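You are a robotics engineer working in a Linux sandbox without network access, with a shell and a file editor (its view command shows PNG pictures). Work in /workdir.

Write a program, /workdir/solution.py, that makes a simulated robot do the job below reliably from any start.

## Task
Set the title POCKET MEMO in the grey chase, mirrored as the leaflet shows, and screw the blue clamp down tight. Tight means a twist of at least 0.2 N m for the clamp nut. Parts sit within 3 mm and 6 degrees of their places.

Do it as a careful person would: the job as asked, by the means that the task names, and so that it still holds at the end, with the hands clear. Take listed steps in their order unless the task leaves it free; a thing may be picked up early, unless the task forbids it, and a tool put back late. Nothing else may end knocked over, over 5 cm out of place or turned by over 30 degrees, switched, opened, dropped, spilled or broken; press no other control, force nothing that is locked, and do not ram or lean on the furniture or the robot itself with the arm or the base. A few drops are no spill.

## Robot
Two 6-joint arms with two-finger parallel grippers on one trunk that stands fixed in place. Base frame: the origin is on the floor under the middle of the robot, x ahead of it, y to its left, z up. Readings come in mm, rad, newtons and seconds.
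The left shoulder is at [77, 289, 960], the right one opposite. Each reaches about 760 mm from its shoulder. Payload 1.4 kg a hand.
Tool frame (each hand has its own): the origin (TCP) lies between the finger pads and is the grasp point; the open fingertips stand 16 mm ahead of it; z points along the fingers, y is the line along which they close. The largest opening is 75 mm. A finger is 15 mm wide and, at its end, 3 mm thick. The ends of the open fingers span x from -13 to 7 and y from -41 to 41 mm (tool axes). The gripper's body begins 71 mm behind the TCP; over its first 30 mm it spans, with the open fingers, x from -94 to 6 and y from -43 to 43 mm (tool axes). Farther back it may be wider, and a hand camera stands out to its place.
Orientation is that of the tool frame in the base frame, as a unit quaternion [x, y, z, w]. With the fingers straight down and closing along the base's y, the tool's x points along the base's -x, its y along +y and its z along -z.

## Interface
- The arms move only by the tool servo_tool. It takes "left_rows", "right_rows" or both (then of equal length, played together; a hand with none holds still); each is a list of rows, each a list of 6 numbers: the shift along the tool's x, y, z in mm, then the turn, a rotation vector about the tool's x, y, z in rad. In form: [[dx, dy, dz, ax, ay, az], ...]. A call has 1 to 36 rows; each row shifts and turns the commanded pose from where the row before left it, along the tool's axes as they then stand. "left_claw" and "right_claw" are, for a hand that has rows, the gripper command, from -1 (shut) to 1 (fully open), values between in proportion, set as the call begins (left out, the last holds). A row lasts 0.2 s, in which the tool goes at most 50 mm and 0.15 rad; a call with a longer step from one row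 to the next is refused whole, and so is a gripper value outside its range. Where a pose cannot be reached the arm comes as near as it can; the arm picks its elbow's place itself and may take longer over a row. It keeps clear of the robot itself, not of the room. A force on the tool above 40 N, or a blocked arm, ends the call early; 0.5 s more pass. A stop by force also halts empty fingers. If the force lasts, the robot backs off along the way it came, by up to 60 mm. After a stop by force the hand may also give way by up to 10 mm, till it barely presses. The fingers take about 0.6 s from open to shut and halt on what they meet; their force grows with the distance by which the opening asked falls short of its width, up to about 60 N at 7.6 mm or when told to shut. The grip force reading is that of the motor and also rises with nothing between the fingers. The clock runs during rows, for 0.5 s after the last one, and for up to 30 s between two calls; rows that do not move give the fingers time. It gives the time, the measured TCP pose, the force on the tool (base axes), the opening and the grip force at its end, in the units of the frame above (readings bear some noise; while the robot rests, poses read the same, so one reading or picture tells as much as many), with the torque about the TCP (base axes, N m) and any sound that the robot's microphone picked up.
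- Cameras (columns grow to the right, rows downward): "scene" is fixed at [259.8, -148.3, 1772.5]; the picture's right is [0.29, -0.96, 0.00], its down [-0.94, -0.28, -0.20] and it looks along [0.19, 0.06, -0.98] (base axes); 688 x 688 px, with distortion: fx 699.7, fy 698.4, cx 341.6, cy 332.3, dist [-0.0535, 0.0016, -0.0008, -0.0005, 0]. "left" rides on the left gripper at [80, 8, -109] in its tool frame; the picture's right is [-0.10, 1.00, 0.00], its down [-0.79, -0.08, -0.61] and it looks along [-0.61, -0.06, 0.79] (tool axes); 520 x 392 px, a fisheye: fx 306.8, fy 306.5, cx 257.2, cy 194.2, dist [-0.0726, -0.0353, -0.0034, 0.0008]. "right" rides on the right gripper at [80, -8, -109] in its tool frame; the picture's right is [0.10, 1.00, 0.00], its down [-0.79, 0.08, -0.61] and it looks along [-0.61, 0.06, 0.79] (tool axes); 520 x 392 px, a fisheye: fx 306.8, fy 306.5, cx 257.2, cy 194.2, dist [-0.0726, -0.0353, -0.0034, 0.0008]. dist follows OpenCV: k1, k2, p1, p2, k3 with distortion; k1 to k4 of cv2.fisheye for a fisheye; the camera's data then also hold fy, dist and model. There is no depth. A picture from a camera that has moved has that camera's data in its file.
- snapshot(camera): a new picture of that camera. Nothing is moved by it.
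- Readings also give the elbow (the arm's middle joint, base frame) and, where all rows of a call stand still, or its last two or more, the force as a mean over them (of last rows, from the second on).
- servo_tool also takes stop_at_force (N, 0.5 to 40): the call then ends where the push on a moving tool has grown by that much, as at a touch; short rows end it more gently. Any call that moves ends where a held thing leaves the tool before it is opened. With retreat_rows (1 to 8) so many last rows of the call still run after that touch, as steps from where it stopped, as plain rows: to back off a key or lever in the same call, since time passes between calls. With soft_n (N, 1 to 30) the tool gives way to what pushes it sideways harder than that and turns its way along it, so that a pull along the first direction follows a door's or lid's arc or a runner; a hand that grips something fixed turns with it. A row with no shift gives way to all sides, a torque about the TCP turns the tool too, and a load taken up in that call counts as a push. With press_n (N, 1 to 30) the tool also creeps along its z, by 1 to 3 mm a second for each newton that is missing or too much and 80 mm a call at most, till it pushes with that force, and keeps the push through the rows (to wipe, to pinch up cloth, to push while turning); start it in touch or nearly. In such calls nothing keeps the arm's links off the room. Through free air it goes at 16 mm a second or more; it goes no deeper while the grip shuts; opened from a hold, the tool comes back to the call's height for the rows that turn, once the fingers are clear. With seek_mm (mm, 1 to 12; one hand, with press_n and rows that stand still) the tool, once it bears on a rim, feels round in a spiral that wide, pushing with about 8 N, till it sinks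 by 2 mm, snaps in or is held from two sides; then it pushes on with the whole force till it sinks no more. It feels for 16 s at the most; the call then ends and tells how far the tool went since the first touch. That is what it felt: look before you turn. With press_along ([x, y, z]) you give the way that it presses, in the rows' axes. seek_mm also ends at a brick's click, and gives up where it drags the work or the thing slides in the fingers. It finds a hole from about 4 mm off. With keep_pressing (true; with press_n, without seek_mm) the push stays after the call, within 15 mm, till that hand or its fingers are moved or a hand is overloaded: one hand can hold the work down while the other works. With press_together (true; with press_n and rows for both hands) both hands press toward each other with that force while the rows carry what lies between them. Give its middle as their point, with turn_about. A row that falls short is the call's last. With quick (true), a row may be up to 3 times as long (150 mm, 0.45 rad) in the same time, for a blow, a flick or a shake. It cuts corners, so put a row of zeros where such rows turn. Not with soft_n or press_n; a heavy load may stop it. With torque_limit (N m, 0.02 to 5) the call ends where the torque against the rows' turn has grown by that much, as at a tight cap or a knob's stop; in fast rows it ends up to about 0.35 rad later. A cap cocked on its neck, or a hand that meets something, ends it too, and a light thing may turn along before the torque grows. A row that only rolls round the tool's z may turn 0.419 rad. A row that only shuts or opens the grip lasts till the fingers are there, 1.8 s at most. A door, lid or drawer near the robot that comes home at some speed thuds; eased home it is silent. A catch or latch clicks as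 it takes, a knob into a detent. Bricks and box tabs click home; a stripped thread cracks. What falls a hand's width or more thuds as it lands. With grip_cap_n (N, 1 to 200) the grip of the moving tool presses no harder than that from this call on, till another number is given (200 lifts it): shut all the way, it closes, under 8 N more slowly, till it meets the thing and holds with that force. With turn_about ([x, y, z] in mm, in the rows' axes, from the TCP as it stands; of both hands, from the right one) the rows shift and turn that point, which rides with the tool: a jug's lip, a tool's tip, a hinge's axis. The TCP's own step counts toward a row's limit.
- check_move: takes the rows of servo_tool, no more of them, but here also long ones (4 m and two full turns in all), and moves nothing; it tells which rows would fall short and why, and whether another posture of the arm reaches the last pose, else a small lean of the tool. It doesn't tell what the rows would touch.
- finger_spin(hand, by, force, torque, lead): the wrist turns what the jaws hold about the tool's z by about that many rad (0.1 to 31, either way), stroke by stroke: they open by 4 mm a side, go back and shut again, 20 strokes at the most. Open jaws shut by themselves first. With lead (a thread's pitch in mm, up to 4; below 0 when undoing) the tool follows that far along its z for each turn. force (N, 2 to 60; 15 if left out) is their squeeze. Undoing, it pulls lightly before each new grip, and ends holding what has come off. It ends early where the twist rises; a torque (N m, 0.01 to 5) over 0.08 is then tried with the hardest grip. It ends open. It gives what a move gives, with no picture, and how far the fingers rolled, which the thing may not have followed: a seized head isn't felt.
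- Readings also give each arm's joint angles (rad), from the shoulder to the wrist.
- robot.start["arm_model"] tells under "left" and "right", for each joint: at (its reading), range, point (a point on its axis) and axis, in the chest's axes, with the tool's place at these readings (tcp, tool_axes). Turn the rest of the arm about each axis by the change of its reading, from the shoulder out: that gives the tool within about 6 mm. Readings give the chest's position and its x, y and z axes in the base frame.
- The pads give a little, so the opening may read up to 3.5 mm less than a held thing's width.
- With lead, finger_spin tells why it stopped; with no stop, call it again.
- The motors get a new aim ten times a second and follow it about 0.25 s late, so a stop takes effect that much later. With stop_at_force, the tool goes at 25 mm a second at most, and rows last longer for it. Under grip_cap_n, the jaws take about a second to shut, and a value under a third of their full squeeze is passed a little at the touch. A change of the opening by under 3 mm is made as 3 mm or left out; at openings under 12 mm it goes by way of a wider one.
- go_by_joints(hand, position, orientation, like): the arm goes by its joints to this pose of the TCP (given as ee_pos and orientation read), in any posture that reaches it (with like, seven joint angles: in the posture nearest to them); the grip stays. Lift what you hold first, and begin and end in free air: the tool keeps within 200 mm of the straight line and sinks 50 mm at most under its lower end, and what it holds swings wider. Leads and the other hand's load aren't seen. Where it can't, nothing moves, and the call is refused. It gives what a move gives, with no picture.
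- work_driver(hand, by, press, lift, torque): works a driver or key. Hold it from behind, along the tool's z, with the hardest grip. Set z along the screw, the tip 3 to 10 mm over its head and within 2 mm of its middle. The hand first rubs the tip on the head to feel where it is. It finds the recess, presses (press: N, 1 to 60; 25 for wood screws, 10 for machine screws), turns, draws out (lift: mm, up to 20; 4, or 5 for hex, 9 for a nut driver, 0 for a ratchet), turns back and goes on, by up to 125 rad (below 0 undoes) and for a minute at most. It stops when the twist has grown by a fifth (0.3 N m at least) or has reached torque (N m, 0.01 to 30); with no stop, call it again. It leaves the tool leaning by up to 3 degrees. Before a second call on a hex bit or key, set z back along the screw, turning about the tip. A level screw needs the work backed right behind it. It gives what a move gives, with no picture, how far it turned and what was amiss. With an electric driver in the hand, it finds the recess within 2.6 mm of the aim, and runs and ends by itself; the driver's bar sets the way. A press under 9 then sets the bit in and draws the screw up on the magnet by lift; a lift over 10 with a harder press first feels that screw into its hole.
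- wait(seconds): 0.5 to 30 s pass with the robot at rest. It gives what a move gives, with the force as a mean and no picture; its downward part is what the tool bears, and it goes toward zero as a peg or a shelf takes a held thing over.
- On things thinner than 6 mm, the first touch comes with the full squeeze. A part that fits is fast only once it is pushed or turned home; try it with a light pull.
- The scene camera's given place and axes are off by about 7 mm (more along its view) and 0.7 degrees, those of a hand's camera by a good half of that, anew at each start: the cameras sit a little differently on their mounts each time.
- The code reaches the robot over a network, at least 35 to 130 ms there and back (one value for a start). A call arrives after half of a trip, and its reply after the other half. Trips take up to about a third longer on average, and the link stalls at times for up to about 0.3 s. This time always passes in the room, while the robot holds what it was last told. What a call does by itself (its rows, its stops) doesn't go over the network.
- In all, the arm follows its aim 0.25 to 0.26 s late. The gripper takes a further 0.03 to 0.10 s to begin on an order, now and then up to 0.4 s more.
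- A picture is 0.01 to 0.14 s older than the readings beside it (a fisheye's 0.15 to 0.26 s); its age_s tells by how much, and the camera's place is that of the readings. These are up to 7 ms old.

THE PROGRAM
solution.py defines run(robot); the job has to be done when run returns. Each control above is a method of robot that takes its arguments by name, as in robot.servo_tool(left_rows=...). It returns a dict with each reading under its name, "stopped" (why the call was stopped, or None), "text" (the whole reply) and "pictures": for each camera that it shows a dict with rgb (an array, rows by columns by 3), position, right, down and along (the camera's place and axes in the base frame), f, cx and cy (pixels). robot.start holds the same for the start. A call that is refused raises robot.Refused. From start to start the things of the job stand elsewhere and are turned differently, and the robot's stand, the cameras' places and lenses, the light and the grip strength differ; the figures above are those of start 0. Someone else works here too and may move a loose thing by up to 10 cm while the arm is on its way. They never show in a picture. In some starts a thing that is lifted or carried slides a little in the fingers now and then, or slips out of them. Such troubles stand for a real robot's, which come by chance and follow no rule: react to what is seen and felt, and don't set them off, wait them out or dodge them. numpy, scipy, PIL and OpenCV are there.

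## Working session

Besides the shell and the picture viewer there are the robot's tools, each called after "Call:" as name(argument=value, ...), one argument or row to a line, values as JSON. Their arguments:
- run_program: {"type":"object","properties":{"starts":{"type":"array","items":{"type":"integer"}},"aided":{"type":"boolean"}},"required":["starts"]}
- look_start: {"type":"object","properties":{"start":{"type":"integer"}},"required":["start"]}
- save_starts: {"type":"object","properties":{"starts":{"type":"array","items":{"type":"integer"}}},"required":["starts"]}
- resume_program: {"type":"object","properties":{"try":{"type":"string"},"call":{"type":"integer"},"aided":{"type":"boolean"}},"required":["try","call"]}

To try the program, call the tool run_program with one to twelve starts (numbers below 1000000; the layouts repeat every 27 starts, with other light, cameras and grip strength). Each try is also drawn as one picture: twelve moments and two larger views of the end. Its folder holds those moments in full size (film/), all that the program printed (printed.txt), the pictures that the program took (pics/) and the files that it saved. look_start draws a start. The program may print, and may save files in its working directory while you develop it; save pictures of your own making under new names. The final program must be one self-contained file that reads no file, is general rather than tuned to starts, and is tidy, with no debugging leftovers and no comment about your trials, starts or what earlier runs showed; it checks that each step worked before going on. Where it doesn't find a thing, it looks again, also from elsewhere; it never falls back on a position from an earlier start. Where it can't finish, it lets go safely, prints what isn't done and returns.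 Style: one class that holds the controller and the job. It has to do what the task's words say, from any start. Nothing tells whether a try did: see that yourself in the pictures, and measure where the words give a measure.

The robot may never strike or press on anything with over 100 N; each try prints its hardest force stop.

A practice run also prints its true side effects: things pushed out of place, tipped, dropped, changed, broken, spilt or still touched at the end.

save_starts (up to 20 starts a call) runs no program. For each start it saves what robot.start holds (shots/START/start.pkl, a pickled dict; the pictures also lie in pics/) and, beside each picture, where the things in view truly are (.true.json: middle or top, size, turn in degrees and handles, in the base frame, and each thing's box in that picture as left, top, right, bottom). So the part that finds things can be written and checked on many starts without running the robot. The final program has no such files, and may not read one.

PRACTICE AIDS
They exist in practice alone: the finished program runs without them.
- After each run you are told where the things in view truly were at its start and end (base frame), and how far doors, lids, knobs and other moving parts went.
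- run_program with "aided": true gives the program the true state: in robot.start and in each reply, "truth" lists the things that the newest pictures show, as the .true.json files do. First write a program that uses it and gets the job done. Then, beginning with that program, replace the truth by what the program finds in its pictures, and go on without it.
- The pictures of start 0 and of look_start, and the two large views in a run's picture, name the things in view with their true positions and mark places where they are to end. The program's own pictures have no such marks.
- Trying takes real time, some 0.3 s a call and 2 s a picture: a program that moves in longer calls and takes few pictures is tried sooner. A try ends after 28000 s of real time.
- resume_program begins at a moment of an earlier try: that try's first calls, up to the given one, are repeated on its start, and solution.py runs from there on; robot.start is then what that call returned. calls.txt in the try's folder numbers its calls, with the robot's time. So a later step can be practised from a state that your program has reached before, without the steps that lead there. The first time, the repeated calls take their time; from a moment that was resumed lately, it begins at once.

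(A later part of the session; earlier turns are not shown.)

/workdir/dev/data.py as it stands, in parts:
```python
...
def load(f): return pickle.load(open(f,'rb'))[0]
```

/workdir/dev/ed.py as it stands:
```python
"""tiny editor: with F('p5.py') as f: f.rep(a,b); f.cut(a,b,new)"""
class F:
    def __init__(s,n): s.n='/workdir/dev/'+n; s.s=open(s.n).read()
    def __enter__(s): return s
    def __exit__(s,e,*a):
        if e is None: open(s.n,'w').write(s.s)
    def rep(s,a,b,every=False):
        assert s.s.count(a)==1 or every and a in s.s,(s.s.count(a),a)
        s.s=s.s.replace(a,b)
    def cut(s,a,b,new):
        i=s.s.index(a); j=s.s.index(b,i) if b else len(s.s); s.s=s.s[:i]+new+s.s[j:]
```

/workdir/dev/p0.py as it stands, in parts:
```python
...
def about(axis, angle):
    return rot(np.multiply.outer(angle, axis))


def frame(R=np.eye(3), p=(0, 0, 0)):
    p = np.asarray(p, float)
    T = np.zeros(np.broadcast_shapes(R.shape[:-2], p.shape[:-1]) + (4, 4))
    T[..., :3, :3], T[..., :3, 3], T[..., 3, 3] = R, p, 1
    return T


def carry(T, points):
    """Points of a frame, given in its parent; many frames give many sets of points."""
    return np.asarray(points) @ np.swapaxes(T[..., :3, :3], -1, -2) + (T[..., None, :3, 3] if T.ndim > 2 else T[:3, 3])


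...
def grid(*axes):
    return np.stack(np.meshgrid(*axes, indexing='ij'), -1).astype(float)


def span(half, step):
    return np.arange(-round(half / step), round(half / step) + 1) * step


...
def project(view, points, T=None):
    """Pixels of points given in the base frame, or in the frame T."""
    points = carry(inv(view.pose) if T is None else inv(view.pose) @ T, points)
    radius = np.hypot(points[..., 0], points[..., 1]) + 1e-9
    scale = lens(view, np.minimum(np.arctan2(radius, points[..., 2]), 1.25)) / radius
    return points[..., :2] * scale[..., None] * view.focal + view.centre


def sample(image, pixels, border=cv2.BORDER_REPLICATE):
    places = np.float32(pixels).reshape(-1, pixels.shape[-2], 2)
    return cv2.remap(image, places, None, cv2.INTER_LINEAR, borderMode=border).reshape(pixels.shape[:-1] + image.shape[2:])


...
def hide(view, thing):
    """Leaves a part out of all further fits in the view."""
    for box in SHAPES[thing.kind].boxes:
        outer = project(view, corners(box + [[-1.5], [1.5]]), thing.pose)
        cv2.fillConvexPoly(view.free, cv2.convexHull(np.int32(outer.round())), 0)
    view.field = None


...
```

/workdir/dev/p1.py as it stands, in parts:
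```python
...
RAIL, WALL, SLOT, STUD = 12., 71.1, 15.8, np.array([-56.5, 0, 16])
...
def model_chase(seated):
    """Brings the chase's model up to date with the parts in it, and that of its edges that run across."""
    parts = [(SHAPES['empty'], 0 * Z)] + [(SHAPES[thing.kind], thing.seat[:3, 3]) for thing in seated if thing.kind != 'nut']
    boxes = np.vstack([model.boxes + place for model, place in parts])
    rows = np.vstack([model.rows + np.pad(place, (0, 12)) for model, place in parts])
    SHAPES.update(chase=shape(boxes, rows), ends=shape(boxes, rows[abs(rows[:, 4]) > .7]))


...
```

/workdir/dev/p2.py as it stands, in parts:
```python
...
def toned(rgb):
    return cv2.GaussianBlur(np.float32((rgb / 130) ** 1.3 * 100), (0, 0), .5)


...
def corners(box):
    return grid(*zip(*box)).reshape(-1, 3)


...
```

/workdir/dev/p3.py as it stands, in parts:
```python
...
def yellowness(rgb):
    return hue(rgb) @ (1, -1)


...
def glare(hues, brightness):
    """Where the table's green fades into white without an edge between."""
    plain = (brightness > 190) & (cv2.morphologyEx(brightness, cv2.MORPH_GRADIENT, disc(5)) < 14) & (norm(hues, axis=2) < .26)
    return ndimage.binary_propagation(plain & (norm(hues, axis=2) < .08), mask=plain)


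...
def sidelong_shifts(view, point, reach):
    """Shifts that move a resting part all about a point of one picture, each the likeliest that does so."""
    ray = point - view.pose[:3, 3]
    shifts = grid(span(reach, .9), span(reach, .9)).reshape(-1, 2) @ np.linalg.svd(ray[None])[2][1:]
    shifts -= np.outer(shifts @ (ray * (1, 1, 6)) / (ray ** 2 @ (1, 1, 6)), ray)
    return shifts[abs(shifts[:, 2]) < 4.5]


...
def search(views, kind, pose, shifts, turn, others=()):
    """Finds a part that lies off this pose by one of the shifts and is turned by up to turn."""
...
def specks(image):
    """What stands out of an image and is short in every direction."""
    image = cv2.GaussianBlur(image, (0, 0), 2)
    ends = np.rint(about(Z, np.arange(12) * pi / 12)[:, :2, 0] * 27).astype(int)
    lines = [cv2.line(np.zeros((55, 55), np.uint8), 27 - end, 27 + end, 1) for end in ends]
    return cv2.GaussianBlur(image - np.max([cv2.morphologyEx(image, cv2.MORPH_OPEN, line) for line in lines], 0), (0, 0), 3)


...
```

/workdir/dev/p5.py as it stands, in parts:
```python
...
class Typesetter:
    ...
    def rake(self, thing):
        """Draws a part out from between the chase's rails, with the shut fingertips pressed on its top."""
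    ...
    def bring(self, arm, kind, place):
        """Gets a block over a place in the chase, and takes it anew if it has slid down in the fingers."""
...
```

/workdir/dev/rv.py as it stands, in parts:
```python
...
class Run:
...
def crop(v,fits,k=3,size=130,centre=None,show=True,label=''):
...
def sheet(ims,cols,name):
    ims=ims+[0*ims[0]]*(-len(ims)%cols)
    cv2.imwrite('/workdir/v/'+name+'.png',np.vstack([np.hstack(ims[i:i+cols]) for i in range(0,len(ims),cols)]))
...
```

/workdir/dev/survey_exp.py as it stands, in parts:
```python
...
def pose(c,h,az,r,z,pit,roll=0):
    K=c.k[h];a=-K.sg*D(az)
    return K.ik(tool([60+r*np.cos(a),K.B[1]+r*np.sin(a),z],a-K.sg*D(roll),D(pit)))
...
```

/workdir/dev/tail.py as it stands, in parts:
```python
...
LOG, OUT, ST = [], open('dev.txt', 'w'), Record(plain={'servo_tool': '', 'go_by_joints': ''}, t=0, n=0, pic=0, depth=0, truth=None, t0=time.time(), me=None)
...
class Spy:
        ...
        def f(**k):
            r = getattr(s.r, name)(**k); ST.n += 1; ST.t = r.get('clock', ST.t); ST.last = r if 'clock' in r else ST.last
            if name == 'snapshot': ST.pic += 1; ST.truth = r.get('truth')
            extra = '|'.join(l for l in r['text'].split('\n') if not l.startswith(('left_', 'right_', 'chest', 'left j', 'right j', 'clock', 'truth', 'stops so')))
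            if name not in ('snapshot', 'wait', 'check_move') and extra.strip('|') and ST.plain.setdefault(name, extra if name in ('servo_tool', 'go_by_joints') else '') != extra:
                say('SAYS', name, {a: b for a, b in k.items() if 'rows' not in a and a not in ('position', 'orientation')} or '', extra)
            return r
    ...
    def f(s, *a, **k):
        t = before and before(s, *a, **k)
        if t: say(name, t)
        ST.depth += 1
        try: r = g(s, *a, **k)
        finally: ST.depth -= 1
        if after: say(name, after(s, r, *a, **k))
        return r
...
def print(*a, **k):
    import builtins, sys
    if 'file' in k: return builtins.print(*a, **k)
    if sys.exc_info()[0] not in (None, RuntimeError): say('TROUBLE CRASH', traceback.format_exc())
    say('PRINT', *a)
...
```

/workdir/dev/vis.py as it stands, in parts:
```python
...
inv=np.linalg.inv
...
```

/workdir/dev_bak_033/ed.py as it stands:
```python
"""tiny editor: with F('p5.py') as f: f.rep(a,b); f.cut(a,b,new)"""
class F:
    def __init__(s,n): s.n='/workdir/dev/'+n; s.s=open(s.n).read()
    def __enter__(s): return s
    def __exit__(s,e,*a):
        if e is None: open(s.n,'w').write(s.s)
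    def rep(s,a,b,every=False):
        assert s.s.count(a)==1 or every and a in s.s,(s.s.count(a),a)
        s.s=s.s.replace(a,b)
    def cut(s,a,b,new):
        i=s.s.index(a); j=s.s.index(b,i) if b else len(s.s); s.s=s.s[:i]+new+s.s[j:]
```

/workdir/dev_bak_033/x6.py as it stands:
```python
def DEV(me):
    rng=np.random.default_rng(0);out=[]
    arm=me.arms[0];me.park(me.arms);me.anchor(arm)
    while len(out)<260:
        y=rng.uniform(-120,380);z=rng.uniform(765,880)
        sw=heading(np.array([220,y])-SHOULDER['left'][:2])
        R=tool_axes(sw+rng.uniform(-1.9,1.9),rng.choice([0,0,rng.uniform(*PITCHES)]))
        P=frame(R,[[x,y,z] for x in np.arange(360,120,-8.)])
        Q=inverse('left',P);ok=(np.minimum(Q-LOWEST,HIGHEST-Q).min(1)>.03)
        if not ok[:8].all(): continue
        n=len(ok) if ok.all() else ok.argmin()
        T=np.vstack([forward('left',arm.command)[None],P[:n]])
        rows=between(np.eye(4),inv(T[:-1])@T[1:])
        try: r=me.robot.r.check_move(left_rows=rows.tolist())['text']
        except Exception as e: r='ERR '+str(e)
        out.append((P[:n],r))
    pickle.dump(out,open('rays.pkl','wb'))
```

```bash
cd /workdir/dev
for s in 190 193 197 202 203 205 210 212; do echo "== $s"; grep "DROP\|STRAY\|STAGED\|NOW\|rake\|PRINT\|Traceback\|Error" /workdir/runs/034_start$s/dev.txt | sed 's/array//g; s/letter //g; s/ block//g' | tr -s ' ' | cut -c1-170; done
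```

```text
== 190
 274 p047 PRINT the C is not where it was
 696 p118 DROP spacer [ 9.8 -1.1 14. ] [('type spacer', ([15., 0., 22.]), 0)]
 696 p118 STRAY spacer 0.58 [12.9 -1.9 22.4] [-0. 0. 1.]
 727 p123 STAGED
 804 p135 DROP M [ 8. -10.4 14. ] [('m', ([ 16., -15., 15.]), 50)]
 804 p135 STRAY 0.41 [ 14.1 -15.6 15.7] [-0.9 0.1 0.4]
 842 p142 PRINT the hand doesn't get to the
 868 p145 NOW [('m', ([ 16., -15., 15.]), 53)]
 868 p145 STRAY 0.50 [ 13.4 -15.8 14.1] [-0.9 0.1 0.5]
 910 p152 PRINT the hand doesn't get to the
 935 p155 NOW [('m', ([ 16., -15., 15.]), 53)]
 935 p155 STRAY 0.49 [ 13.8 -15.4 14.3] [-0.9 0.1 0.5]
 985 p164 PRINT the is not where it was
 1015 p167 NOW []
 1089 p179 DROP nut [ 6.5 -22.4 14. ] [('clamp nut', ([ 11., -17., 16.]), 39)]
 1089 p179 STRAY nut 0.67 [ 9.2 -19.4 15.8] [0.2 0.6 0.8]
 1122 p184 STAGED
 1164 p191 DROP spacer [-14.6 -20.4 14. ] [('type spacer', ([-11., 1., 9.]), 90)]
 1164 p191 STRAY spacer 0.57 [-12.8 -1.2 9.1] [-0. 1. -0.]
 1194 p196 STAGED
 1272 p210 DROP E [-18.5 -7.8 14. ] [('e', ([-14., -6., 12.]), 0)]
 1272 p210 STRAY 0.45 [-16.3 -8.8 12.2] [-0. 0. 1.]
 1305 p215 STAGED
 1382 p227 DROP M [ -2.2 -21.9 14. ] [('m', ([-21., 2., 9.]), 90)]
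 1382 p227 STRAY 0.50 [-24. -1.1 8.8] [-1. -0. -0.]
 1414 p232 STAGED
== 193
 132 p029 PRINT the P is not where it was
 348 p075 DROP spacer [-19.9 4.3 14. ] [('type spacer', ([-18., 2., 11.]), 0)]
 348 p075 STRAY spacer 0.52 [-20.4 1.3 11.3] [-0.4 0. 0.9]
 378 p080 STAGED
 465 p094 DROP O [ 6.8 5.3 14. ] [('o', ([ 7., 17., 16.]), 54)]
 465 p094 STRAY 0.44 [ 6.8 15.5 16.9] [-0.2 0.9 -0.4]
 498 p099 STAGED
 582 p112 DROP nut [-20.8 13.5 14. ] [('clamp nut', ([-21., 12., 8.]), 0)]
 582 p112 STRAY nut 0.67 [-20.2 11.5 8.1] [0. 0. 1.]
 617 p117 STAGED
 652 p124 DROP spacer [ 3.9 12.7 14. ] []
 717 p136 DROP C [-1.5 1.3 14. ] [('c', ([ 0., 1., 24.]), 0)]
 717 p136 STRAY 0.48 [ 1.2 -0.2 23.7] [-0. 0. 1.]
 745 p141 STAGED
 786 p149 DROP K [ 3.8 23.5 14. ] [('k', ([-3., 14., 16.]), 60)]
 786 p149 STRAY 0.39 [-1.1 15. 16.5] [-0.4 0.9 -0.3]
 801 p151 PRINT stopped in row 8 (right hand): the held thing left the tool; the commanded pose is now the measured one
 819 p154 NOW [('k', ([-28., 20., 13.]), 129)]
 819 p154 STRAY 0.37 [-26.2 17.9 13.2] [ 0.2 0.9 -0.4]
 846 p159 STAGED
== 197
 133 p030 PRINT the chase is not where it was
 439 p084 PRINT the hand doesn't get to the C
 747 p140 DROP spacer [ 0.2 5.8 14. ] [('type spacer', ([13., 5., 21.]), 37)]
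 747 p140 STRAY spacer 0.43 [11.4 6.7 21.6] [-0.5 -0.1 0.8]
 754 p141 PRINT the spacer is not where it was
 775 p144 NOW [('type spacer', ([13., 5., 21.]), 37)]
 775 p144 STRAY spacer 0.43 [11.2 6.6 21.6] [-0.5 -0.1 0.8]
 782 p145 PRINT the spacer is not where it was
 803 p148 NOW [('type spacer', ([13., 5., 21.]), 37)]
 803 p148 STRAY spacer 0.41 [11.6 5.8 21.6] [-0.5 0.1 0.9]
 814 p150 PRINT the fingers have missed the spacer
 839 p153 NOW [('type spacer', ([ 5., 1., 22.]), 0)]
 875 p160 DROP E [-8.8 25. 14. ] [('e', ([-4., 14., 16.]), 56), ('type spacer', ([ 15., -16., 16.]), 51)]
 875 p160 STRAY 0.35 [-6.2 13.8 16.3] [0.4 0.3 0.9]
 908 p166 PRINT the is not where it was
 933 p169 NOW [('e', ([-4., 14., 16.]), 56)]
 933 p169 STRAY 0.39 [-4.5 17.6 16.1] [-0.9 0.3 -0.2]
 941 p170 PRINT the is not where it was
 962 p173 NOW [('e', ([-4., 14., 16.]), 56)]
 962 p173 STRAY 0.37 [-5.5 13.6 16.5] [-0.5 0.2 0.8]
 973 p175 PRINT the fingers have missed the
 997 p178 NOW [('e', ([ 1., 14., 17.]), 55)]
 1081 p190 DROP nut [-5.3 4.8 14. ] []
 1152 p204 DROP spacer [ 1.4 -0.5 14. ] [('k', ([19., 16., 8.]), 90), ('type spacer', ([-28., -21., 9.]), 90), ('e', ([ 2., 14., 16.]), 56), ('type spacer', ([ 15., -16.,
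 1152 p204 STRAY spacer 0.58 [15.9 15.8 8. ] [-0.9 0.3 0.2]
 1152 p204 rake spacer
 1175 p205 PRINT no hand gets at the spacer
 1194 p208 NOW [('k', ([19., 16., 8.]), 90)]
 1194 p208 STRAY spacer 0.62 [13.9 16.2 8.3] [0.5 0.2 0.8]
 1194 p208 rake spacer
 1215 p209 PRINT no hand gets at the spacer
 1236 p212 NOW []
 1274 p219 DROP T [-7.8 0.3 14. ] [('k', ([-24., 15., 8.]), 90), ('t', ([-10., -8., 11.]), 90), ('type spacer', ([-37., -21., 9.]), 90), ('e', ([-43., 2., 7.]), 90), ('ty
 1274 p219 STRAY 0.51 [-25.8 15.3 8. ] [-1. -0. -0.]
 1315 p226 PRINT the hand doesn't get to the
 1344 p229 NOW [('k', ([-21., 15., 8.]), 90)]
 1344 p229 STRAY 0.50 [-22.7 15. 8. ] [-1. -0. -0.]
 1384 p236 PRINT the hand doesn't get to the
 1413 p239 NOW []
 1490 p252 DROP M [-3. 5.2 14. ] [('k', ([-20., 15., 8.]), 90), ('t', ([-19., -9., 9.]), 90), ('type spacer', ([-37., -20., 6.]), 90), ('m', ([16., 17., 16.]), 53), ('e',
 1490 p252 STRAY 0.50 [-22.4 14.9 8.4] [-1. 0. 0.]
 1532 p259 PRINT the hand doesn't get to the
 1563 p262 NOW []
== 202
 253 p048 DROP spacer [-18.5 23. 14. ] [('type spacer', ([-17., -1., 10.]), 90)]
 253 p048 STRAY spacer 0.62 [-20.9 -3.4 9.6] [0.4 0.3 0.9]
 282 p053 STAGED
 374 p067 DROP O [ 2.9 10.5 14. ] [('o', ([-8., 16., 16.]), 57)]
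 374 p067 STRAY 0.38 [-8.6 14.2 16.2] [ 0. 0.9 -0.4]
 402 p072 STAGED
 448 p080 DROP nut [-16.5 21. 14. ] [('clamp nut', ([-22., -11., 7.]), 180)]
 448 p080 STRAY nut 0.57 [-19.7 -11.6 5.9] [-0. -0. 1.]
 497 p088 STAGED
 536 p095 DROP spacer [-14.3 1.3 14. ] [('type spacer', ([-16., 2., 10.]), 90)]
 536 p095 STRAY spacer 0.58 [-19.3 0.5 9.6] [0.4 0.1 0.9]
 565 p100 STAGED
 637 p113 DROP C [-15.8 19.5 14. ] [('c', ([-13., -4., 10.]), 90)]
 637 p113 STRAY 0.58 [-12.2 -2.7 9.3] [ 0. 1. -0.]
 658 p116 PRINT stopped in row 8 (right hand): the held thing left the tool; the commanded pose is now the measured one
 679 p119 NOW [('c', ([-27., -7., 7.]), 90)]
 679 p119 STRAY 0.65 [-27.1 -6.6 7.9] [-1. -0. -0.]
 711 p124 STAGED
 782 p136 DROP K [-10.1 18.7 14. ] [('k', ([-24., -10., 12.]), 180)]
 782 p136 STRAY 0.62 [-23.5 -10.7 12.6] [-0. -0. 1.]
 819 p142 STAGED
== 203
 291 p053 PRINT stopped in row 7 (right hand): the held thing left the tool; the commanded pose is now the measured one
 568 p106 DROP spacer [-11.1 0. 14. ] [('type spacer', ([-10., -3., 11.]), 0)]
 568 p106 STRAY spacer 0.55 [-13.2 -3.3 10.5] [-0.3 0. 0.9]
 596 p111 STAGED
 670 p124 DROP K [-1.6 18.7 14. ] [('k', ([-35., 7., 9.]), 90)]
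 670 p124 STRAY 0.44 [-35.4 5.3 8.8] [-0.4 0.1 0.9]
 699 p129 PRINT the is not where it was
 724 p132 NOW []
 805 p144 DROP nut [ 9.6 23. 14. ] [('clamp nut', ([ 7., 20., 13.]), 62)]
 805 p144 STRAY nut 0.26 [ 9.2 20.5 13.3] [0. 0.5 0.9]
 818 p146 PRINT the fingers have missed the nut
 843 p149 NOW [('clamp nut', ([ 7., 15., 13.]), 90)]
 843 p149 STRAY nut 0.23 [ 6.7 12.4 13.1] [-0. 0.3 0.9]
 857 p150 PRINT the nut is not where it was
 876 p153 NOW [('clamp nut', ([ 7., 15., 13.]), 90)]
 876 p153 STRAY nut 0.23 [ 8.4 11.9 13.4] [0. 0. 1.]
 899 p154 PRINT the nut is not where it was
 918 p157 NOW [('clamp nut', ([ 7., 15., 13.]), 90)]
 955 p164 DROP spacer [-21.2 24.3 14. ] [('type spacer', ([-32., 9., 9.]), 90), ('clamp nut', ([ 6., 15., 14.]), 90)]
 955 p164 STRAY spacer 0.44 [-31.6 8.7 8.9] [-0. 1. 0.]
 997 p171 STAGED
 1063 p183 DROP E [-7. 22.5 14. ] [('e', ([-54., 34., 9.]), 90), ('clamp nut', ([ 6., 15., 14.]), 90)]
 1063 p183 STRAY 0.48 [-54.2 32.2 9.1] [ 0. 1. -0.]
 1094 p188 STAGED
 1122 p193 PRINT the T is not where it was
== 205
 306 p054 DROP spacer [ 2.4 14.8 14. ] [('type spacer', ([25., 15., 6.]), 90)]
 306 p054 STRAY spacer 0.59 [24. 15.5 5. ] [-1. 0.1 0.2]
 337 p059 STAGED
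 421 p072 DROP O [-12.6 20.7 14. ] [('o', ([-18., -4., 7.]), 90)]
 421 p072 STRAY 0.50 [-19.9 -2.5 7.3] [-0.9 0.3 -0.3]
 429 p073 PRINT the is not where it was
 451 p076 NOW [('o', ([-18., -4., 7.]), 90)]
 451 p076 STRAY 0.48 [-19.9 -2. 8. ] [-0.9 0.4 -0.3]
 479 p081 STAGED
 575 p094 DROP nut [ 8.4 10.2 14. ] [('clamp nut', ([10., 11., 15.]), 49)]
 575 p094 STRAY nut 0.27 [ 9.1 8.9 15.8] [0. 0.4 0.9]
 588 p095 PRINT the nut is not where it was
 611 p098 NOW [('clamp nut', ([10., 11., 15.]), 49)]
 611 p098 STRAY nut 0.27 [ 9.6 11.7 15.2] [-0. 0.5 0.9]
 644 p103 STAGED
 719 p115 DROP spacer [-7.2 18.5 14. ] [('type spacer', ([-32., -14., 8.]), 90)]
 719 p115 STRAY spacer 0.55 [-32.1 -13.3 8.2] [-0. 1. 0.]
 751 p120 STAGED
 855 p137 DROP C [ 5.5 -0.4 14. ] []
 902 p144 PRINT stopped in row 8 (left hand): the held thing left the tool; the commanded pose is now the measured one
== 210
 371 p063 DROP spacer [ 1.1 8.4 14. ] []
 438 p075 DROP C [-17.8 23.1 14. ] [('c', ([-30., -4., 6.]), 90)]
 438 p075 STRAY 0.64 [-29.3 -3.3 6.1] [-1. -0. -0.]
 468 p080 STAGED
 509 p087 DROP nut [-3.1 22.5 14. ] [('clamp nut', ([-2., 18., 16.]), 42)]
 509 p087 STRAY nut 0.70 [-2.4 19.8 14.4] [0.2 0.6 0.7]
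 542 p092 STAGED
 627 p105 DROP spacer [-17.4 9.2 14. ] [('type spacer', ([-21., 13., 10.]), 0)]
 627 p105 STRAY spacer 0.47 [-20.4 14.5 10.4] [-0. -0. 1.]
 657 p110 STAGED
 732 p122 DROP K [-4. 6. 14.] [('k', ([-1., 16., 17.]), 51)]
 732 p122 STRAY 0.50 [-1.9 13.8 16. ] [-0.1 0.9 -0.4]
 769 p128 STAGED
 846 p140 DROP E [-3.5 5.4 14. ] [('e', ([ 3., 15., 18.]), 51)]
 846 p140 STRAY 0.46 [ 4. 12.7 17.4] [0.3 0.2 0.9]
 867 p144 PRINT the is not where it was
 891 p147 NOW [('e', ([ 4., 16., 18.]), 61)]
 891 p147 STRAY 0.44 [ 7. 13.6 17.5] [ 0.3 0.9 -0.4]
 898 p148 PRINT the is not where it was
 921 p151 NOW [('e', ([ 4., 16., 18.]), 61)]
 921 p151 STRAY 0.44 [ 7.2 14.6 17.7] [ 0.3 0.9 -0.4]
 934 p153 PRINT the is not where it was
 960 p156 NOW [('e', ([ 4., 16., 18.]), 61)]
== 212
 417 p078 DROP spacer [-21.5 23.5 14. ] [('type spacer', ([-16., -12., 5.]), 90)]
 417 p078 STRAY spacer 0.59 [-16.5 -12.3 5.7] [-1. 0. 0.]
 465 p086 STAGED
 542 p099 DROP T [-22.5 15.9 14. ] [('t', ([-23., 15., 12.]), 0)]
 542 p099 STRAY 0.42 [-23. 15.2 12.3] [-0. 0. 1.]
 571 p104 STAGED
 618 p113 DROP nut [-6.7 25.8 14. ] [('clamp nut', ([-17., 13., 9.]), 28)]
 618 p113 STRAY nut 0.70 [-16.2 13.2 9.3] [-0.3 0.3 0.9]
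 633 p115 PRINT stopped in row 7 (left hand): the held thing left the tool; the commanded pose is now the measured one
 654 p118 NOW [('clamp nut', ([-14., 13., 9.]), 27)]
 654 p118 STRAY nut 0.74 [-14. 14. 9.1] [0. 0.5 0.9]
 654 p118 rake nut
 670 p119 PRINT no hand gets at the nut
 689 p122 NOW [('clamp nut', ([-23., 14., 10.]), 30)]
 689 p122 STRAY nut 0.72 [-23.6 13.8 10.4] [-0.2 0.5 0.9]
 721 p127 STAGED
 761 p135 DROP spacer [-16.5 12.5 14. ] [('type spacer', ([-17., 11., 10.]), 0)]
 761 p135 STRAY spacer 0.53 [-20.5 13. 11. ] [-0.4 0.2 0.9]
 789 p140 STAGED
 825 p147 DROP M [-2.5 -0.9 14. ] [('m', ([-45., -10., 8.]), 90)]
 825 p147 STRAY 0.48 [-42.7 -10.9 7.6] [0. 1. 0.]
 863 p153 STAGED
 907 p161 DROP E [-6.7 10.1 14. ] []
```

```bash
cd /workdir/dev; cat > mkdrops.py <<'E'
"""collects near views of the chase with truth into drops.pkl"""
from rv import *
D=[]
def add(R,name,pics,kind):
    near=[R.view(n) for n in pics];things=near[-1].things;chase=things[0];seated=[t for t in things if t.seat is not None];model_chase(seated)
    tc=[t for t in near[0].truth if t['name']=='type chase'][0];Tc=frame(about(Z,radians(tc['yaw'])),[*tc['centre'][:2],754])
    truth={(t['name'],tuple(t['centre'])):t for v in near for t in v.truth if 'centre' in t and t['name'].split()[0] in('letter','type','clamp') and 'chase' not in t['name']}.values()
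    truth=[(t['name'],carry(inv(Tc),np.array(t['centre'],float)),t['tilt']) for t in truth]
    truth=[t for t in truth if abs(t[1][0])<85 and abs(t[1][1])<38 and all(norm(t[1]-s.seat[:3,3])>5 for s in seated)]
    for view in near:
        view.ground=None
        fit = search([view], 'chase', chase.pose, sidelong_shifts(view, chase.pose[:3, 3], 6), radians(2))
        view.pose = chase.pose @ inv(fit.pose) @ view.pose
        view.field=view.tone=view.things=view.truth=None;view.free=np.uint8(view.free)
    D.append(Record(name=name,pic=pics[-1],kind=kind,near=near,chase=chase,seated=seated,truth=truth))
for d in sorted(glob.glob('/workdir/runs/034_*')):
    R=Run(d)
    for l in R.log:
        if l[0]=='drop': add(R,d[-12:],range(l[1]-l[3]+1,l[1]+1),l[2])
for name,i,kind in (('033_start185',1,'spacer'),('033_start171',1,'E'),('033_start171',2,'M'),('033_start173',1,'E'),('033_start173',3,'spacer'),('032_start22',1,'C'),('032_start22',3,'spacer'),('032_start20',2,'O'),('032_start20',3,'spacer'),('031_start17',1,'K')):
    R=Run(name)
    try: n=R.surveys[i][1]-24;add(R,name,range(n-2,n+1),kind)
    except Exception as e: print(name,i,e)
pickle.dump(D,open('drops.pkl','wb'));print(len(D))
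E
python3 mkdrops.py; cat > ts.py <<'E'
from rv import *
D=pickle.load(open('drops.pkl','rb'))
def prep(d):
    model_chase(d.seated)
    for v in d.near:
        v.tone=toned(v.rgb);v.free=np.float32(v.free)
        for t in d.seated: hide(v,t)
    return d
E
cat > a.py <<'E'
from ts import *
ims=[]
for i,d in enumerate(D):
    if len(d.truth)!=1 or i%2: continue
    v=d.near[0];c=carry(d.chase.pose,d.truth[0][1]);ims.append(crop(v,[],2,100,centre=c,label='%d %s t%d'%(i,d.truth[0][0][:9],d.truth[0][2])))
sheet(ims,7,'r')
E
python3 a.py
```

```text
Traceback (most recent call last):
  File "/workdir/dev/mkdrops.py", line 19, in <module>
    if l[0]=='drop': add(R,d[-12:],range(l[1]-l[3]+1,l[1]+1),l[2])
                     ~~~^^^^^^^^^^^^^^^^^^^^^^^^^^^^^^^^^^^^^^^^^^
  File "/workdir/dev/mkdrops.py", line 6, in add
    tc=[t for t in near[0].truth if t['name']=='type chase'][0];Tc=frame(about(Z,radians(tc['yaw'])),[*tc['centre'][:2],754])
       ~~~~~~~~~~~~~~~~~~~~~~~~~~~~~~~~~~~~~~~~~~~~~~~~~~~~~^^^
IndexError: list index out of range
Traceback (most recent call last):
  File "/workdir/dev/a.py", line 1, in <module>
    from ts import *
  File "/workdir/dev/ts.py", line 2, in <module>
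    D=pickle.load(open('drops.pkl','rb'))
                  ~~~~^^^^^^^^^^^^^^^^^^
FileNotFoundError: [Errno 2] No such file or directory: 'drops.pkl'
```

View /workdir/v/r.png

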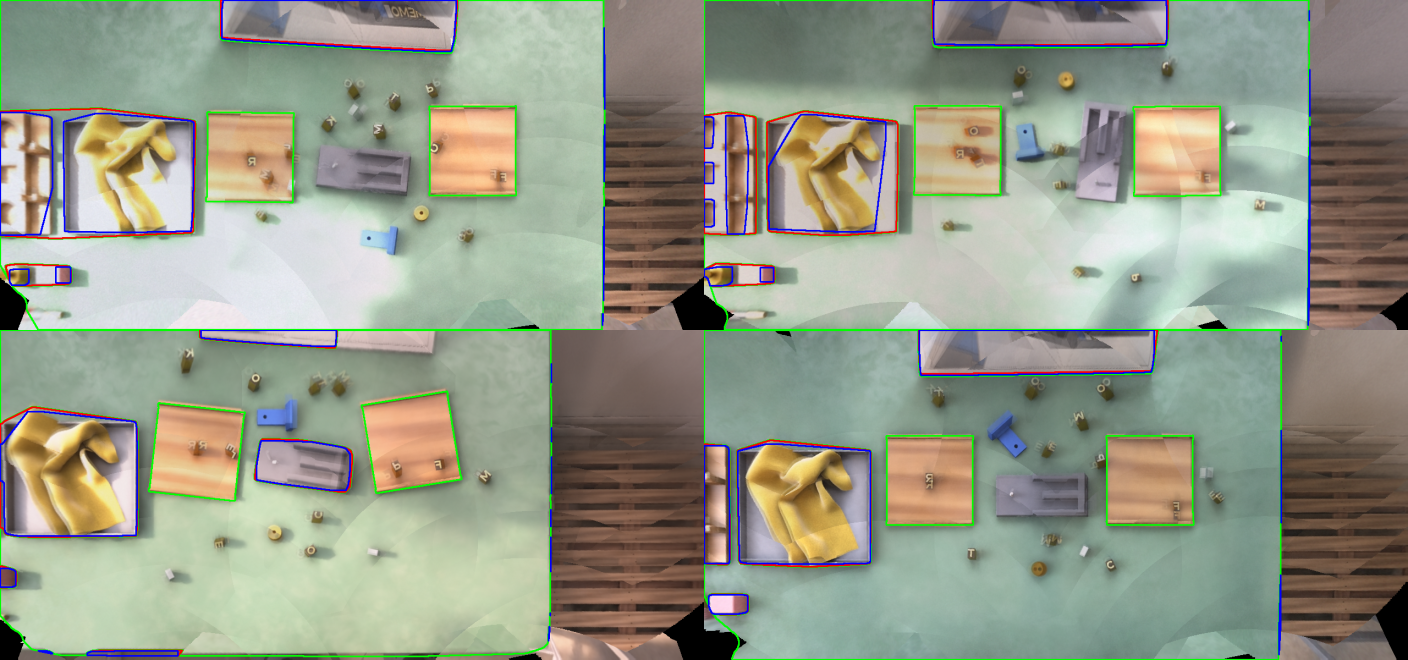

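```bash
cd /workdir/dev; python3 - <<'E'
from ed import F
with F('mkdrops.py') as f:
    f.rep("tc=[t for t in near[0].truth if t['name']=='type chase'][0];Tc=frame(about(Z,radians(tc['yaw'])),[*tc['centre'][:2],754])",
    "tc=[t for v in near for t in v.truth if t['name']=='type chase'];Tc=frame(about(Z,radians(tc[0]['yaw'])),[*tc[0]['centre'][:2],754]) if tc else chase.pose")
E
python3 mkdrops.py && python3 a.py
```

```text
83
```

View /workdir/v/r.png

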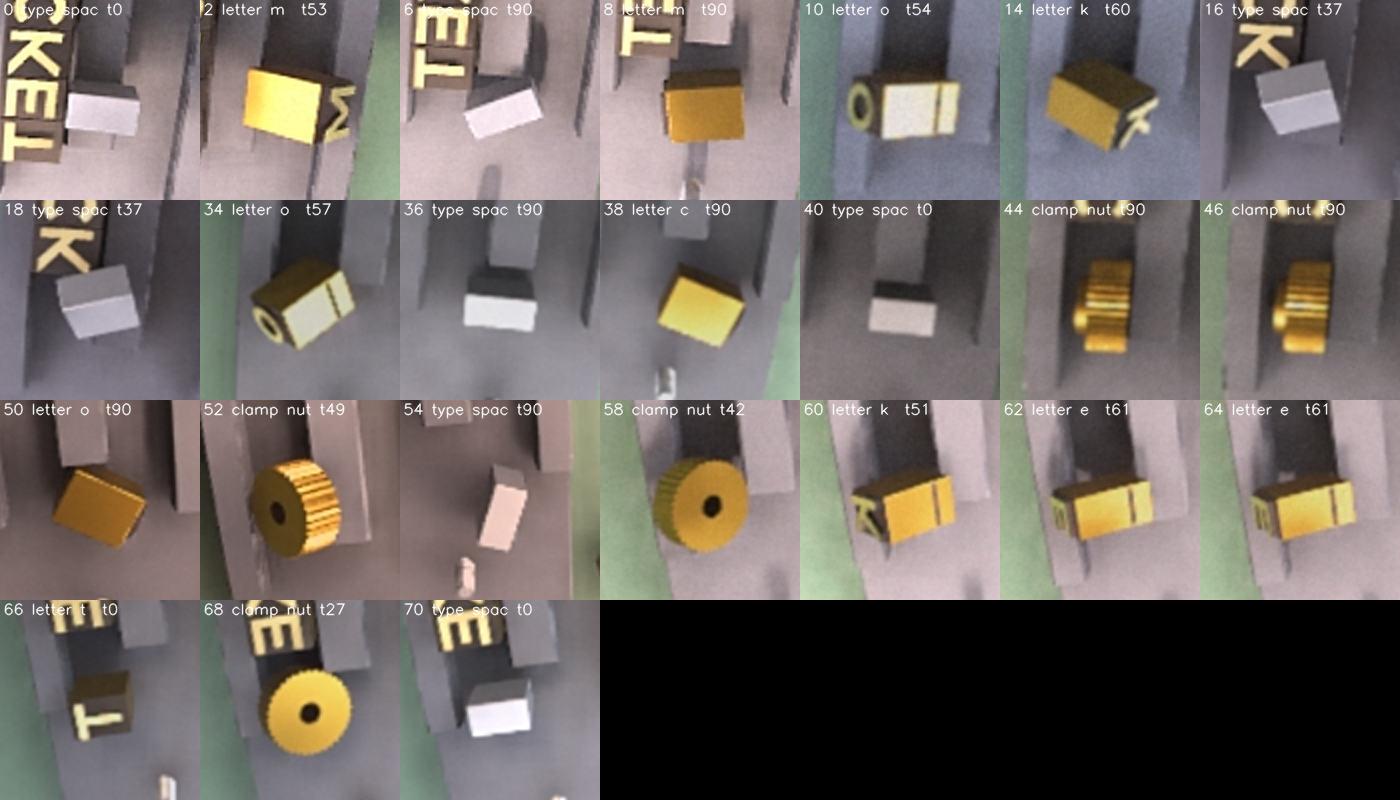

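```bash
cd /workdir/dev; cat > a.py <<'E'
from ts import *
PIN=STUD*(1,1,0)+[[-3,-3,0],[3,3,16]]
def silhouette(view,pose,box,m=0):
    outer=project(view,corners(np.add(box,[[-m],[m]])),pose)
    return cv2.fillConvexPoly(np.zeros(view.free.shape,np.uint8),cv2.convexHull(np.int32(outer.round())),1)
def cues(view,chase):
    floor=grid(np.arange(-78,-25,4),span(30,4),[0]).reshape(-1,3)
    grey=np.median(sample(view.rgb,project(view,floor,chase.pose)),0)
    m=view.free*silhouette(view,chase.pose,[[-83,-36,0],[82,36,0]])*(1-silhouette(view,chase.pose,PIN,2))
    yellow=np.clip((yellowness(view.rgb)-yellowness(grey))/.3-.5,0,1)*m
    pale=np.log((np.float32(view.rgb[...,2])+10)/(grey[2]+10))*m
    pale=np.clip(specks(np.float32(pale))/.3,0,1)*m
    return cv2.GaussianBlur(np.float32(np.dstack([yellow,pale])),(0,0),6)
P=grid(span(80,2),span(34,2),np.arange(4,31,2)).reshape(-1,3)
for i,d in enumerate(D):
    prep(d)
    if len(d.truth)>2: continue
    C=np.array([sample(cues(v,d.chase),project(v,P[:,None],d.chase.pose)[:,0].reshape(81,-1,2)).reshape(-1,2) for v in d.near])
    S=(C.mean(0)+C.min(0))/2
    print(i,d.name[-3:],len(d.near),[(t[0].replace('letter ','').replace('type ','')[:3],t[1].round().astype(int).tolist()) for t in d.truth],' | '.join('%.2f %s'%(S[:,k].max(),P[S[:,k].argmax()].astype(int).tolist()) for k in (0,1)))
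E
python3 a.py
```

```text
0 190 3 [('spa', [12, -2, 21])] 0.00 [16, -8, 6] | 0.19 [10, -4, 26]
1 190 3 [('m b', [13, -18, 15])] 0.77 [12, -10, 10] | 0.12 [12, -22, 4]
2 190 3 [('m b', [13, -18, 15])] 0.65 [16, -10, 12] | 0.20 [12, -20, 4]
3 190 3 [('m b', [13, -18, 15])] 0.50 [16, -10, 10] | 0.19 [12, -20, 4]
4 190 3 [] 0.00 [-80, -34, 4] | 0.04 [-62, 26, 6]
5 190 3 [('cla', [8, -20, 15])] 0.59 [10, -14, 4] | 0.13 [12, -18, 8]
6 190 3 [('spa', [-13, -2, 8])] 0.00 [-80, -34, 4] | 0.37 [-16, -2, 14]
7 190 3 [('e b', [-16, -9, 12])] 0.57 [-16, -12, 4] | 0.06 [-58, 28, 4]
8 190 3 [('m b', [-24, -1, 8])] 0.99 [-24, -2, 14] | 0.08 [-66, 28, 4]
9 193 3 [('spa', [-17, 2, 10])] 0.02 [-16, 2, 22] | 0.69 [-18, 2, 18]
10 193 3 [('o b', [7, 17, 15])] 0.64 [14, 14, 24] | 0.30 [6, 14, 20]
11 193 3 [('cla', [-22, 12, 6])] 0.98 [-20, 12, 4] | 0.06 [-72, -28, 4]
12 193 3 [] 0.00 [-80, -34, 4] | 0.05 [-72, -28, 4]
13 193 3 [('c b', [-1, 1, 23])] 0.66 [-2, 0, 4] | 0.34 [0, 0, 30]
14 193 3 [('k b', [-3, 15, 16])] 0.98 [0, 16, 22] | 0.04 [-70, -26, 4]
15 193 3 [('k b', [-28, 21, 13])] 0.99 [-28, 20, 12] | 0.05 [-70, -20, 4]
16 197 3 [('spa', [12, 5, 21])] 0.00 [-80, -34, 4] | 0.80 [8, 4, 24]
17 197 3 [('spa', [12, 5, 21])] 0.00 [-80, -34, 4] | 0.81 [8, 4, 24]
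18 197 3 [('spa', [12, 5, 21])] 0.00 [-80, -34, 4] | 0.80 [8, 4, 24]
19 197 3 [('spa', [3, 1, 21])] 0.01 [-2, 8, 16] | 0.80 [0, 2, 26]
20 197 3 [('e b', [-7, 14, 15]), ('spa', [12, -16, 15])] 0.82 [-2, 14, 20] | 0.75 [12, -14, 16]
24 197 3 [] 0.95 [8, 16, 16] | 0.76 [12, -14, 18]
32 197 3 [] 0.99 [-20, -10, 10] | 0.91 [-48, -20, 8]
33 202 3 [('spa', [-17, -2, 8])] 0.00 [-80, -34, 4] | 0.73 [-18, -2, 20]
34 202 3 [('o b', [-10, 16, 15])] 0.86 [-6, 18, 10] | 0.13 [-14, 12, 14]
35 202 3 [('cla', [-22, -11, 6])] 0.99 [-20, -12, 8] | 0.07 [-72, -28, 4]
36 202 3 [('spa', [-16, 1, 8])] 0.00 [-80, -34, 4] | 0.74 [-18, 2, 14]
37 202 3 [('c b', [-12, -5, 8])] 0.96 [-14, -4, 10] | 0.06 [-68, 28, 4]
38 202 3 [('c b', [-26, -8, 6])] 0.98 [-28, -8, 4] | 0.08 [-72, -28, 4]
39 202 3 [('k b', [-25, -10, 12])] 0.97 [-26, -10, 14] | 0.07 [-70, -26, 4]
40 203 3 [('spa', [-10, -2, 10])] 0.00 [-80, -34, 4] | 0.83 [-12, -2, 20]
41 203 3 [('k b', [-34, 5, 8])] 0.82 [-34, 4, 4] | 0.14 [-70, 28, 4]
42 203 3 [] 0.00 [-80, -34, 4] | 0.09 [-72, 28, 4]
43 203 3 [('cla', [8, 19, 13])] 0.91 [4, 18, 12] | 0.09 [-72, 28, 4]
44 203 3 [('cla', [8, 14, 13])] 0.94 [12, 12, 16] | 0.09 [-72, 28, 4]
45 203 3 [('cla', [8, 14, 13])] 0.93 [12, 12, 16] | 0.09 [-72, 28, 4]
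46 203 3 [('cla', [8, 14, 13])] 0.94 [12, 12, 18] | 0.07 [4, 16, 12]
47 203 3 [('spa', [-31, 8, 8]), ('cla', [8, 14, 13])] 0.93 [4, 12, 18] | 0.82 [-32, 8, 18]
48 203 3 [('e b', [-53, 33, 8]), ('cla', [8, 14, 13])] 0.94 [12, 12, 16] | 0.20 [-70, 30, 4]
49 205 3 [('spa', [26, 15, 5])] 0.00 [32, 8, 14] | 0.34 [24, 16, 6]
50 205 3 [('o b', [-17, -3, 7])] 0.99 [-18, -2, 8] | 0.07 [-68, 26, 4]
51 205 3 [('o b', [-17, -3, 7])] 0.99 [-18, -2, 8] | 0.08 [-70, 28, 4]
52 205 3 [('cla', [10, 11, 15])] 0.84 [12, 10, 26] | 0.11 [6, 2, 30]
53 205 3 [('cla', [10, 11, 15])] 0.89 [12, 10, 24] | 0.11 [4, 2, 30]
54 205 3 [('spa', [-31, -13, 8])] 0.00 [46, 12, 28] | 0.76 [-32, -14, 18]
55 205 3 [] 0.69 [6, 0, 4] | 0.28 [10, -2, 30]
56 210 3 [] 0.00 [-80, -34, 4] | 0.03 [10, -2, 14]
57 210 3 [('c b', [-29, -2, 6])] 0.67 [-22, 2, 4] | 0.05 [-66, 28, 4]
58 210 3 [('cla', [-3, 19, 15])] 0.88 [-6, 20, 16] | 0.04 [20, -2, 10]
59 210 3 [('spa', [-21, 14, 10])] 0.00 [-80, -34, 4] | 0.14 [-24, 14, 18]
60 210 3 [('k b', [-1, 18, 15])] 0.62 [2, 14, 10] | 0.07 [20, 0, 8]
61 210 3 [('e b', [4, 16, 16])] 0.29 [10, 10, 16] | 0.14 [4, 14, 18]
62 210 3 [('e b', [5, 17, 16])] 0.65 [8, 16, 26] | 0.07 [26, 0, 12]
63 210 3 [('e b', [5, 17, 16])] 0.66 [8, 14, 30] | 0.05 [26, 0, 12]
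64 210 3 [('e b', [5, 17, 16])] 0.71 [8, 14, 30] | 0.07 [26, -2, 14]
65 212 3 [('spa', [-15, -12, 5])] 0.01 [-4, -20, 4] | 0.95 [-16, -12, 8]
66 212 3 [('t b', [-21, 15, 12])] 0.69 [-20, 14, 4] | 0.07 [-22, 16, 24]
67 212 3 [('cla', [-17, 14, 9])] 0.98 [-16, 16, 12] | 0.04 [-54, -18, 16]
68 212 3 [('cla', [-14, 15, 9])] 0.95 [-10, 14, 18] | 0.04 [-52, -20, 20]
69 212 3 [('cla', [-23, 15, 10])] 0.65 [-14, 14, 14] | 0.15 [-26, 12, 4]
70 212 3 [('spa', [-15, 11, 10])] 0.00 [28, -22, 4] | 0.81 [-18, 10, 18]
71 212 3 [('m b', [-45, -10, 8])] 0.93 [-46, -12, 4] | 0.08 [-62, -30, 4]
72 212 3 [] 0.00 [-80, -34, 4] | 0.03 [-58, -16, 16]
73 185 3 [('spa', [-16, -16, 5])] 0.00 [50, -2, 4] | 0.91 [-18, -16, 10]
74 171 3 [] 0.00 [16, 14, 28] | 0.07 [4, -2, 12]
75 171 3 [] 0.00 [-80, -34, 4] | 0.05 [-54, -18, 18]
76 173 3 [] 0.00 [-80, -34, 4] | 0.05 [-70, 28, 4]
77 173 3 [] 0.00 [-80, -34, 4] | 0.07 [-72, 28, 4]
78 t22 3 [] 0.00 [-80, -34, 4] | 0.13 [-68, 28, 4]
79 t22 3 [] 0.00 [58, -14, 26] | 0.11 [-66, 28, 4]
80 t20 3 [] 0.00 [-80, -34, 4] | 0.04 [-60, 26, 4]
81 t20 3 [] 0.00 [-80, -34, 4] | 0.04 [-58, 26, 4]
82 t17 3 [] 0.00 [-80, -34, 4] | 0.08 [-68, 26, 4]
```

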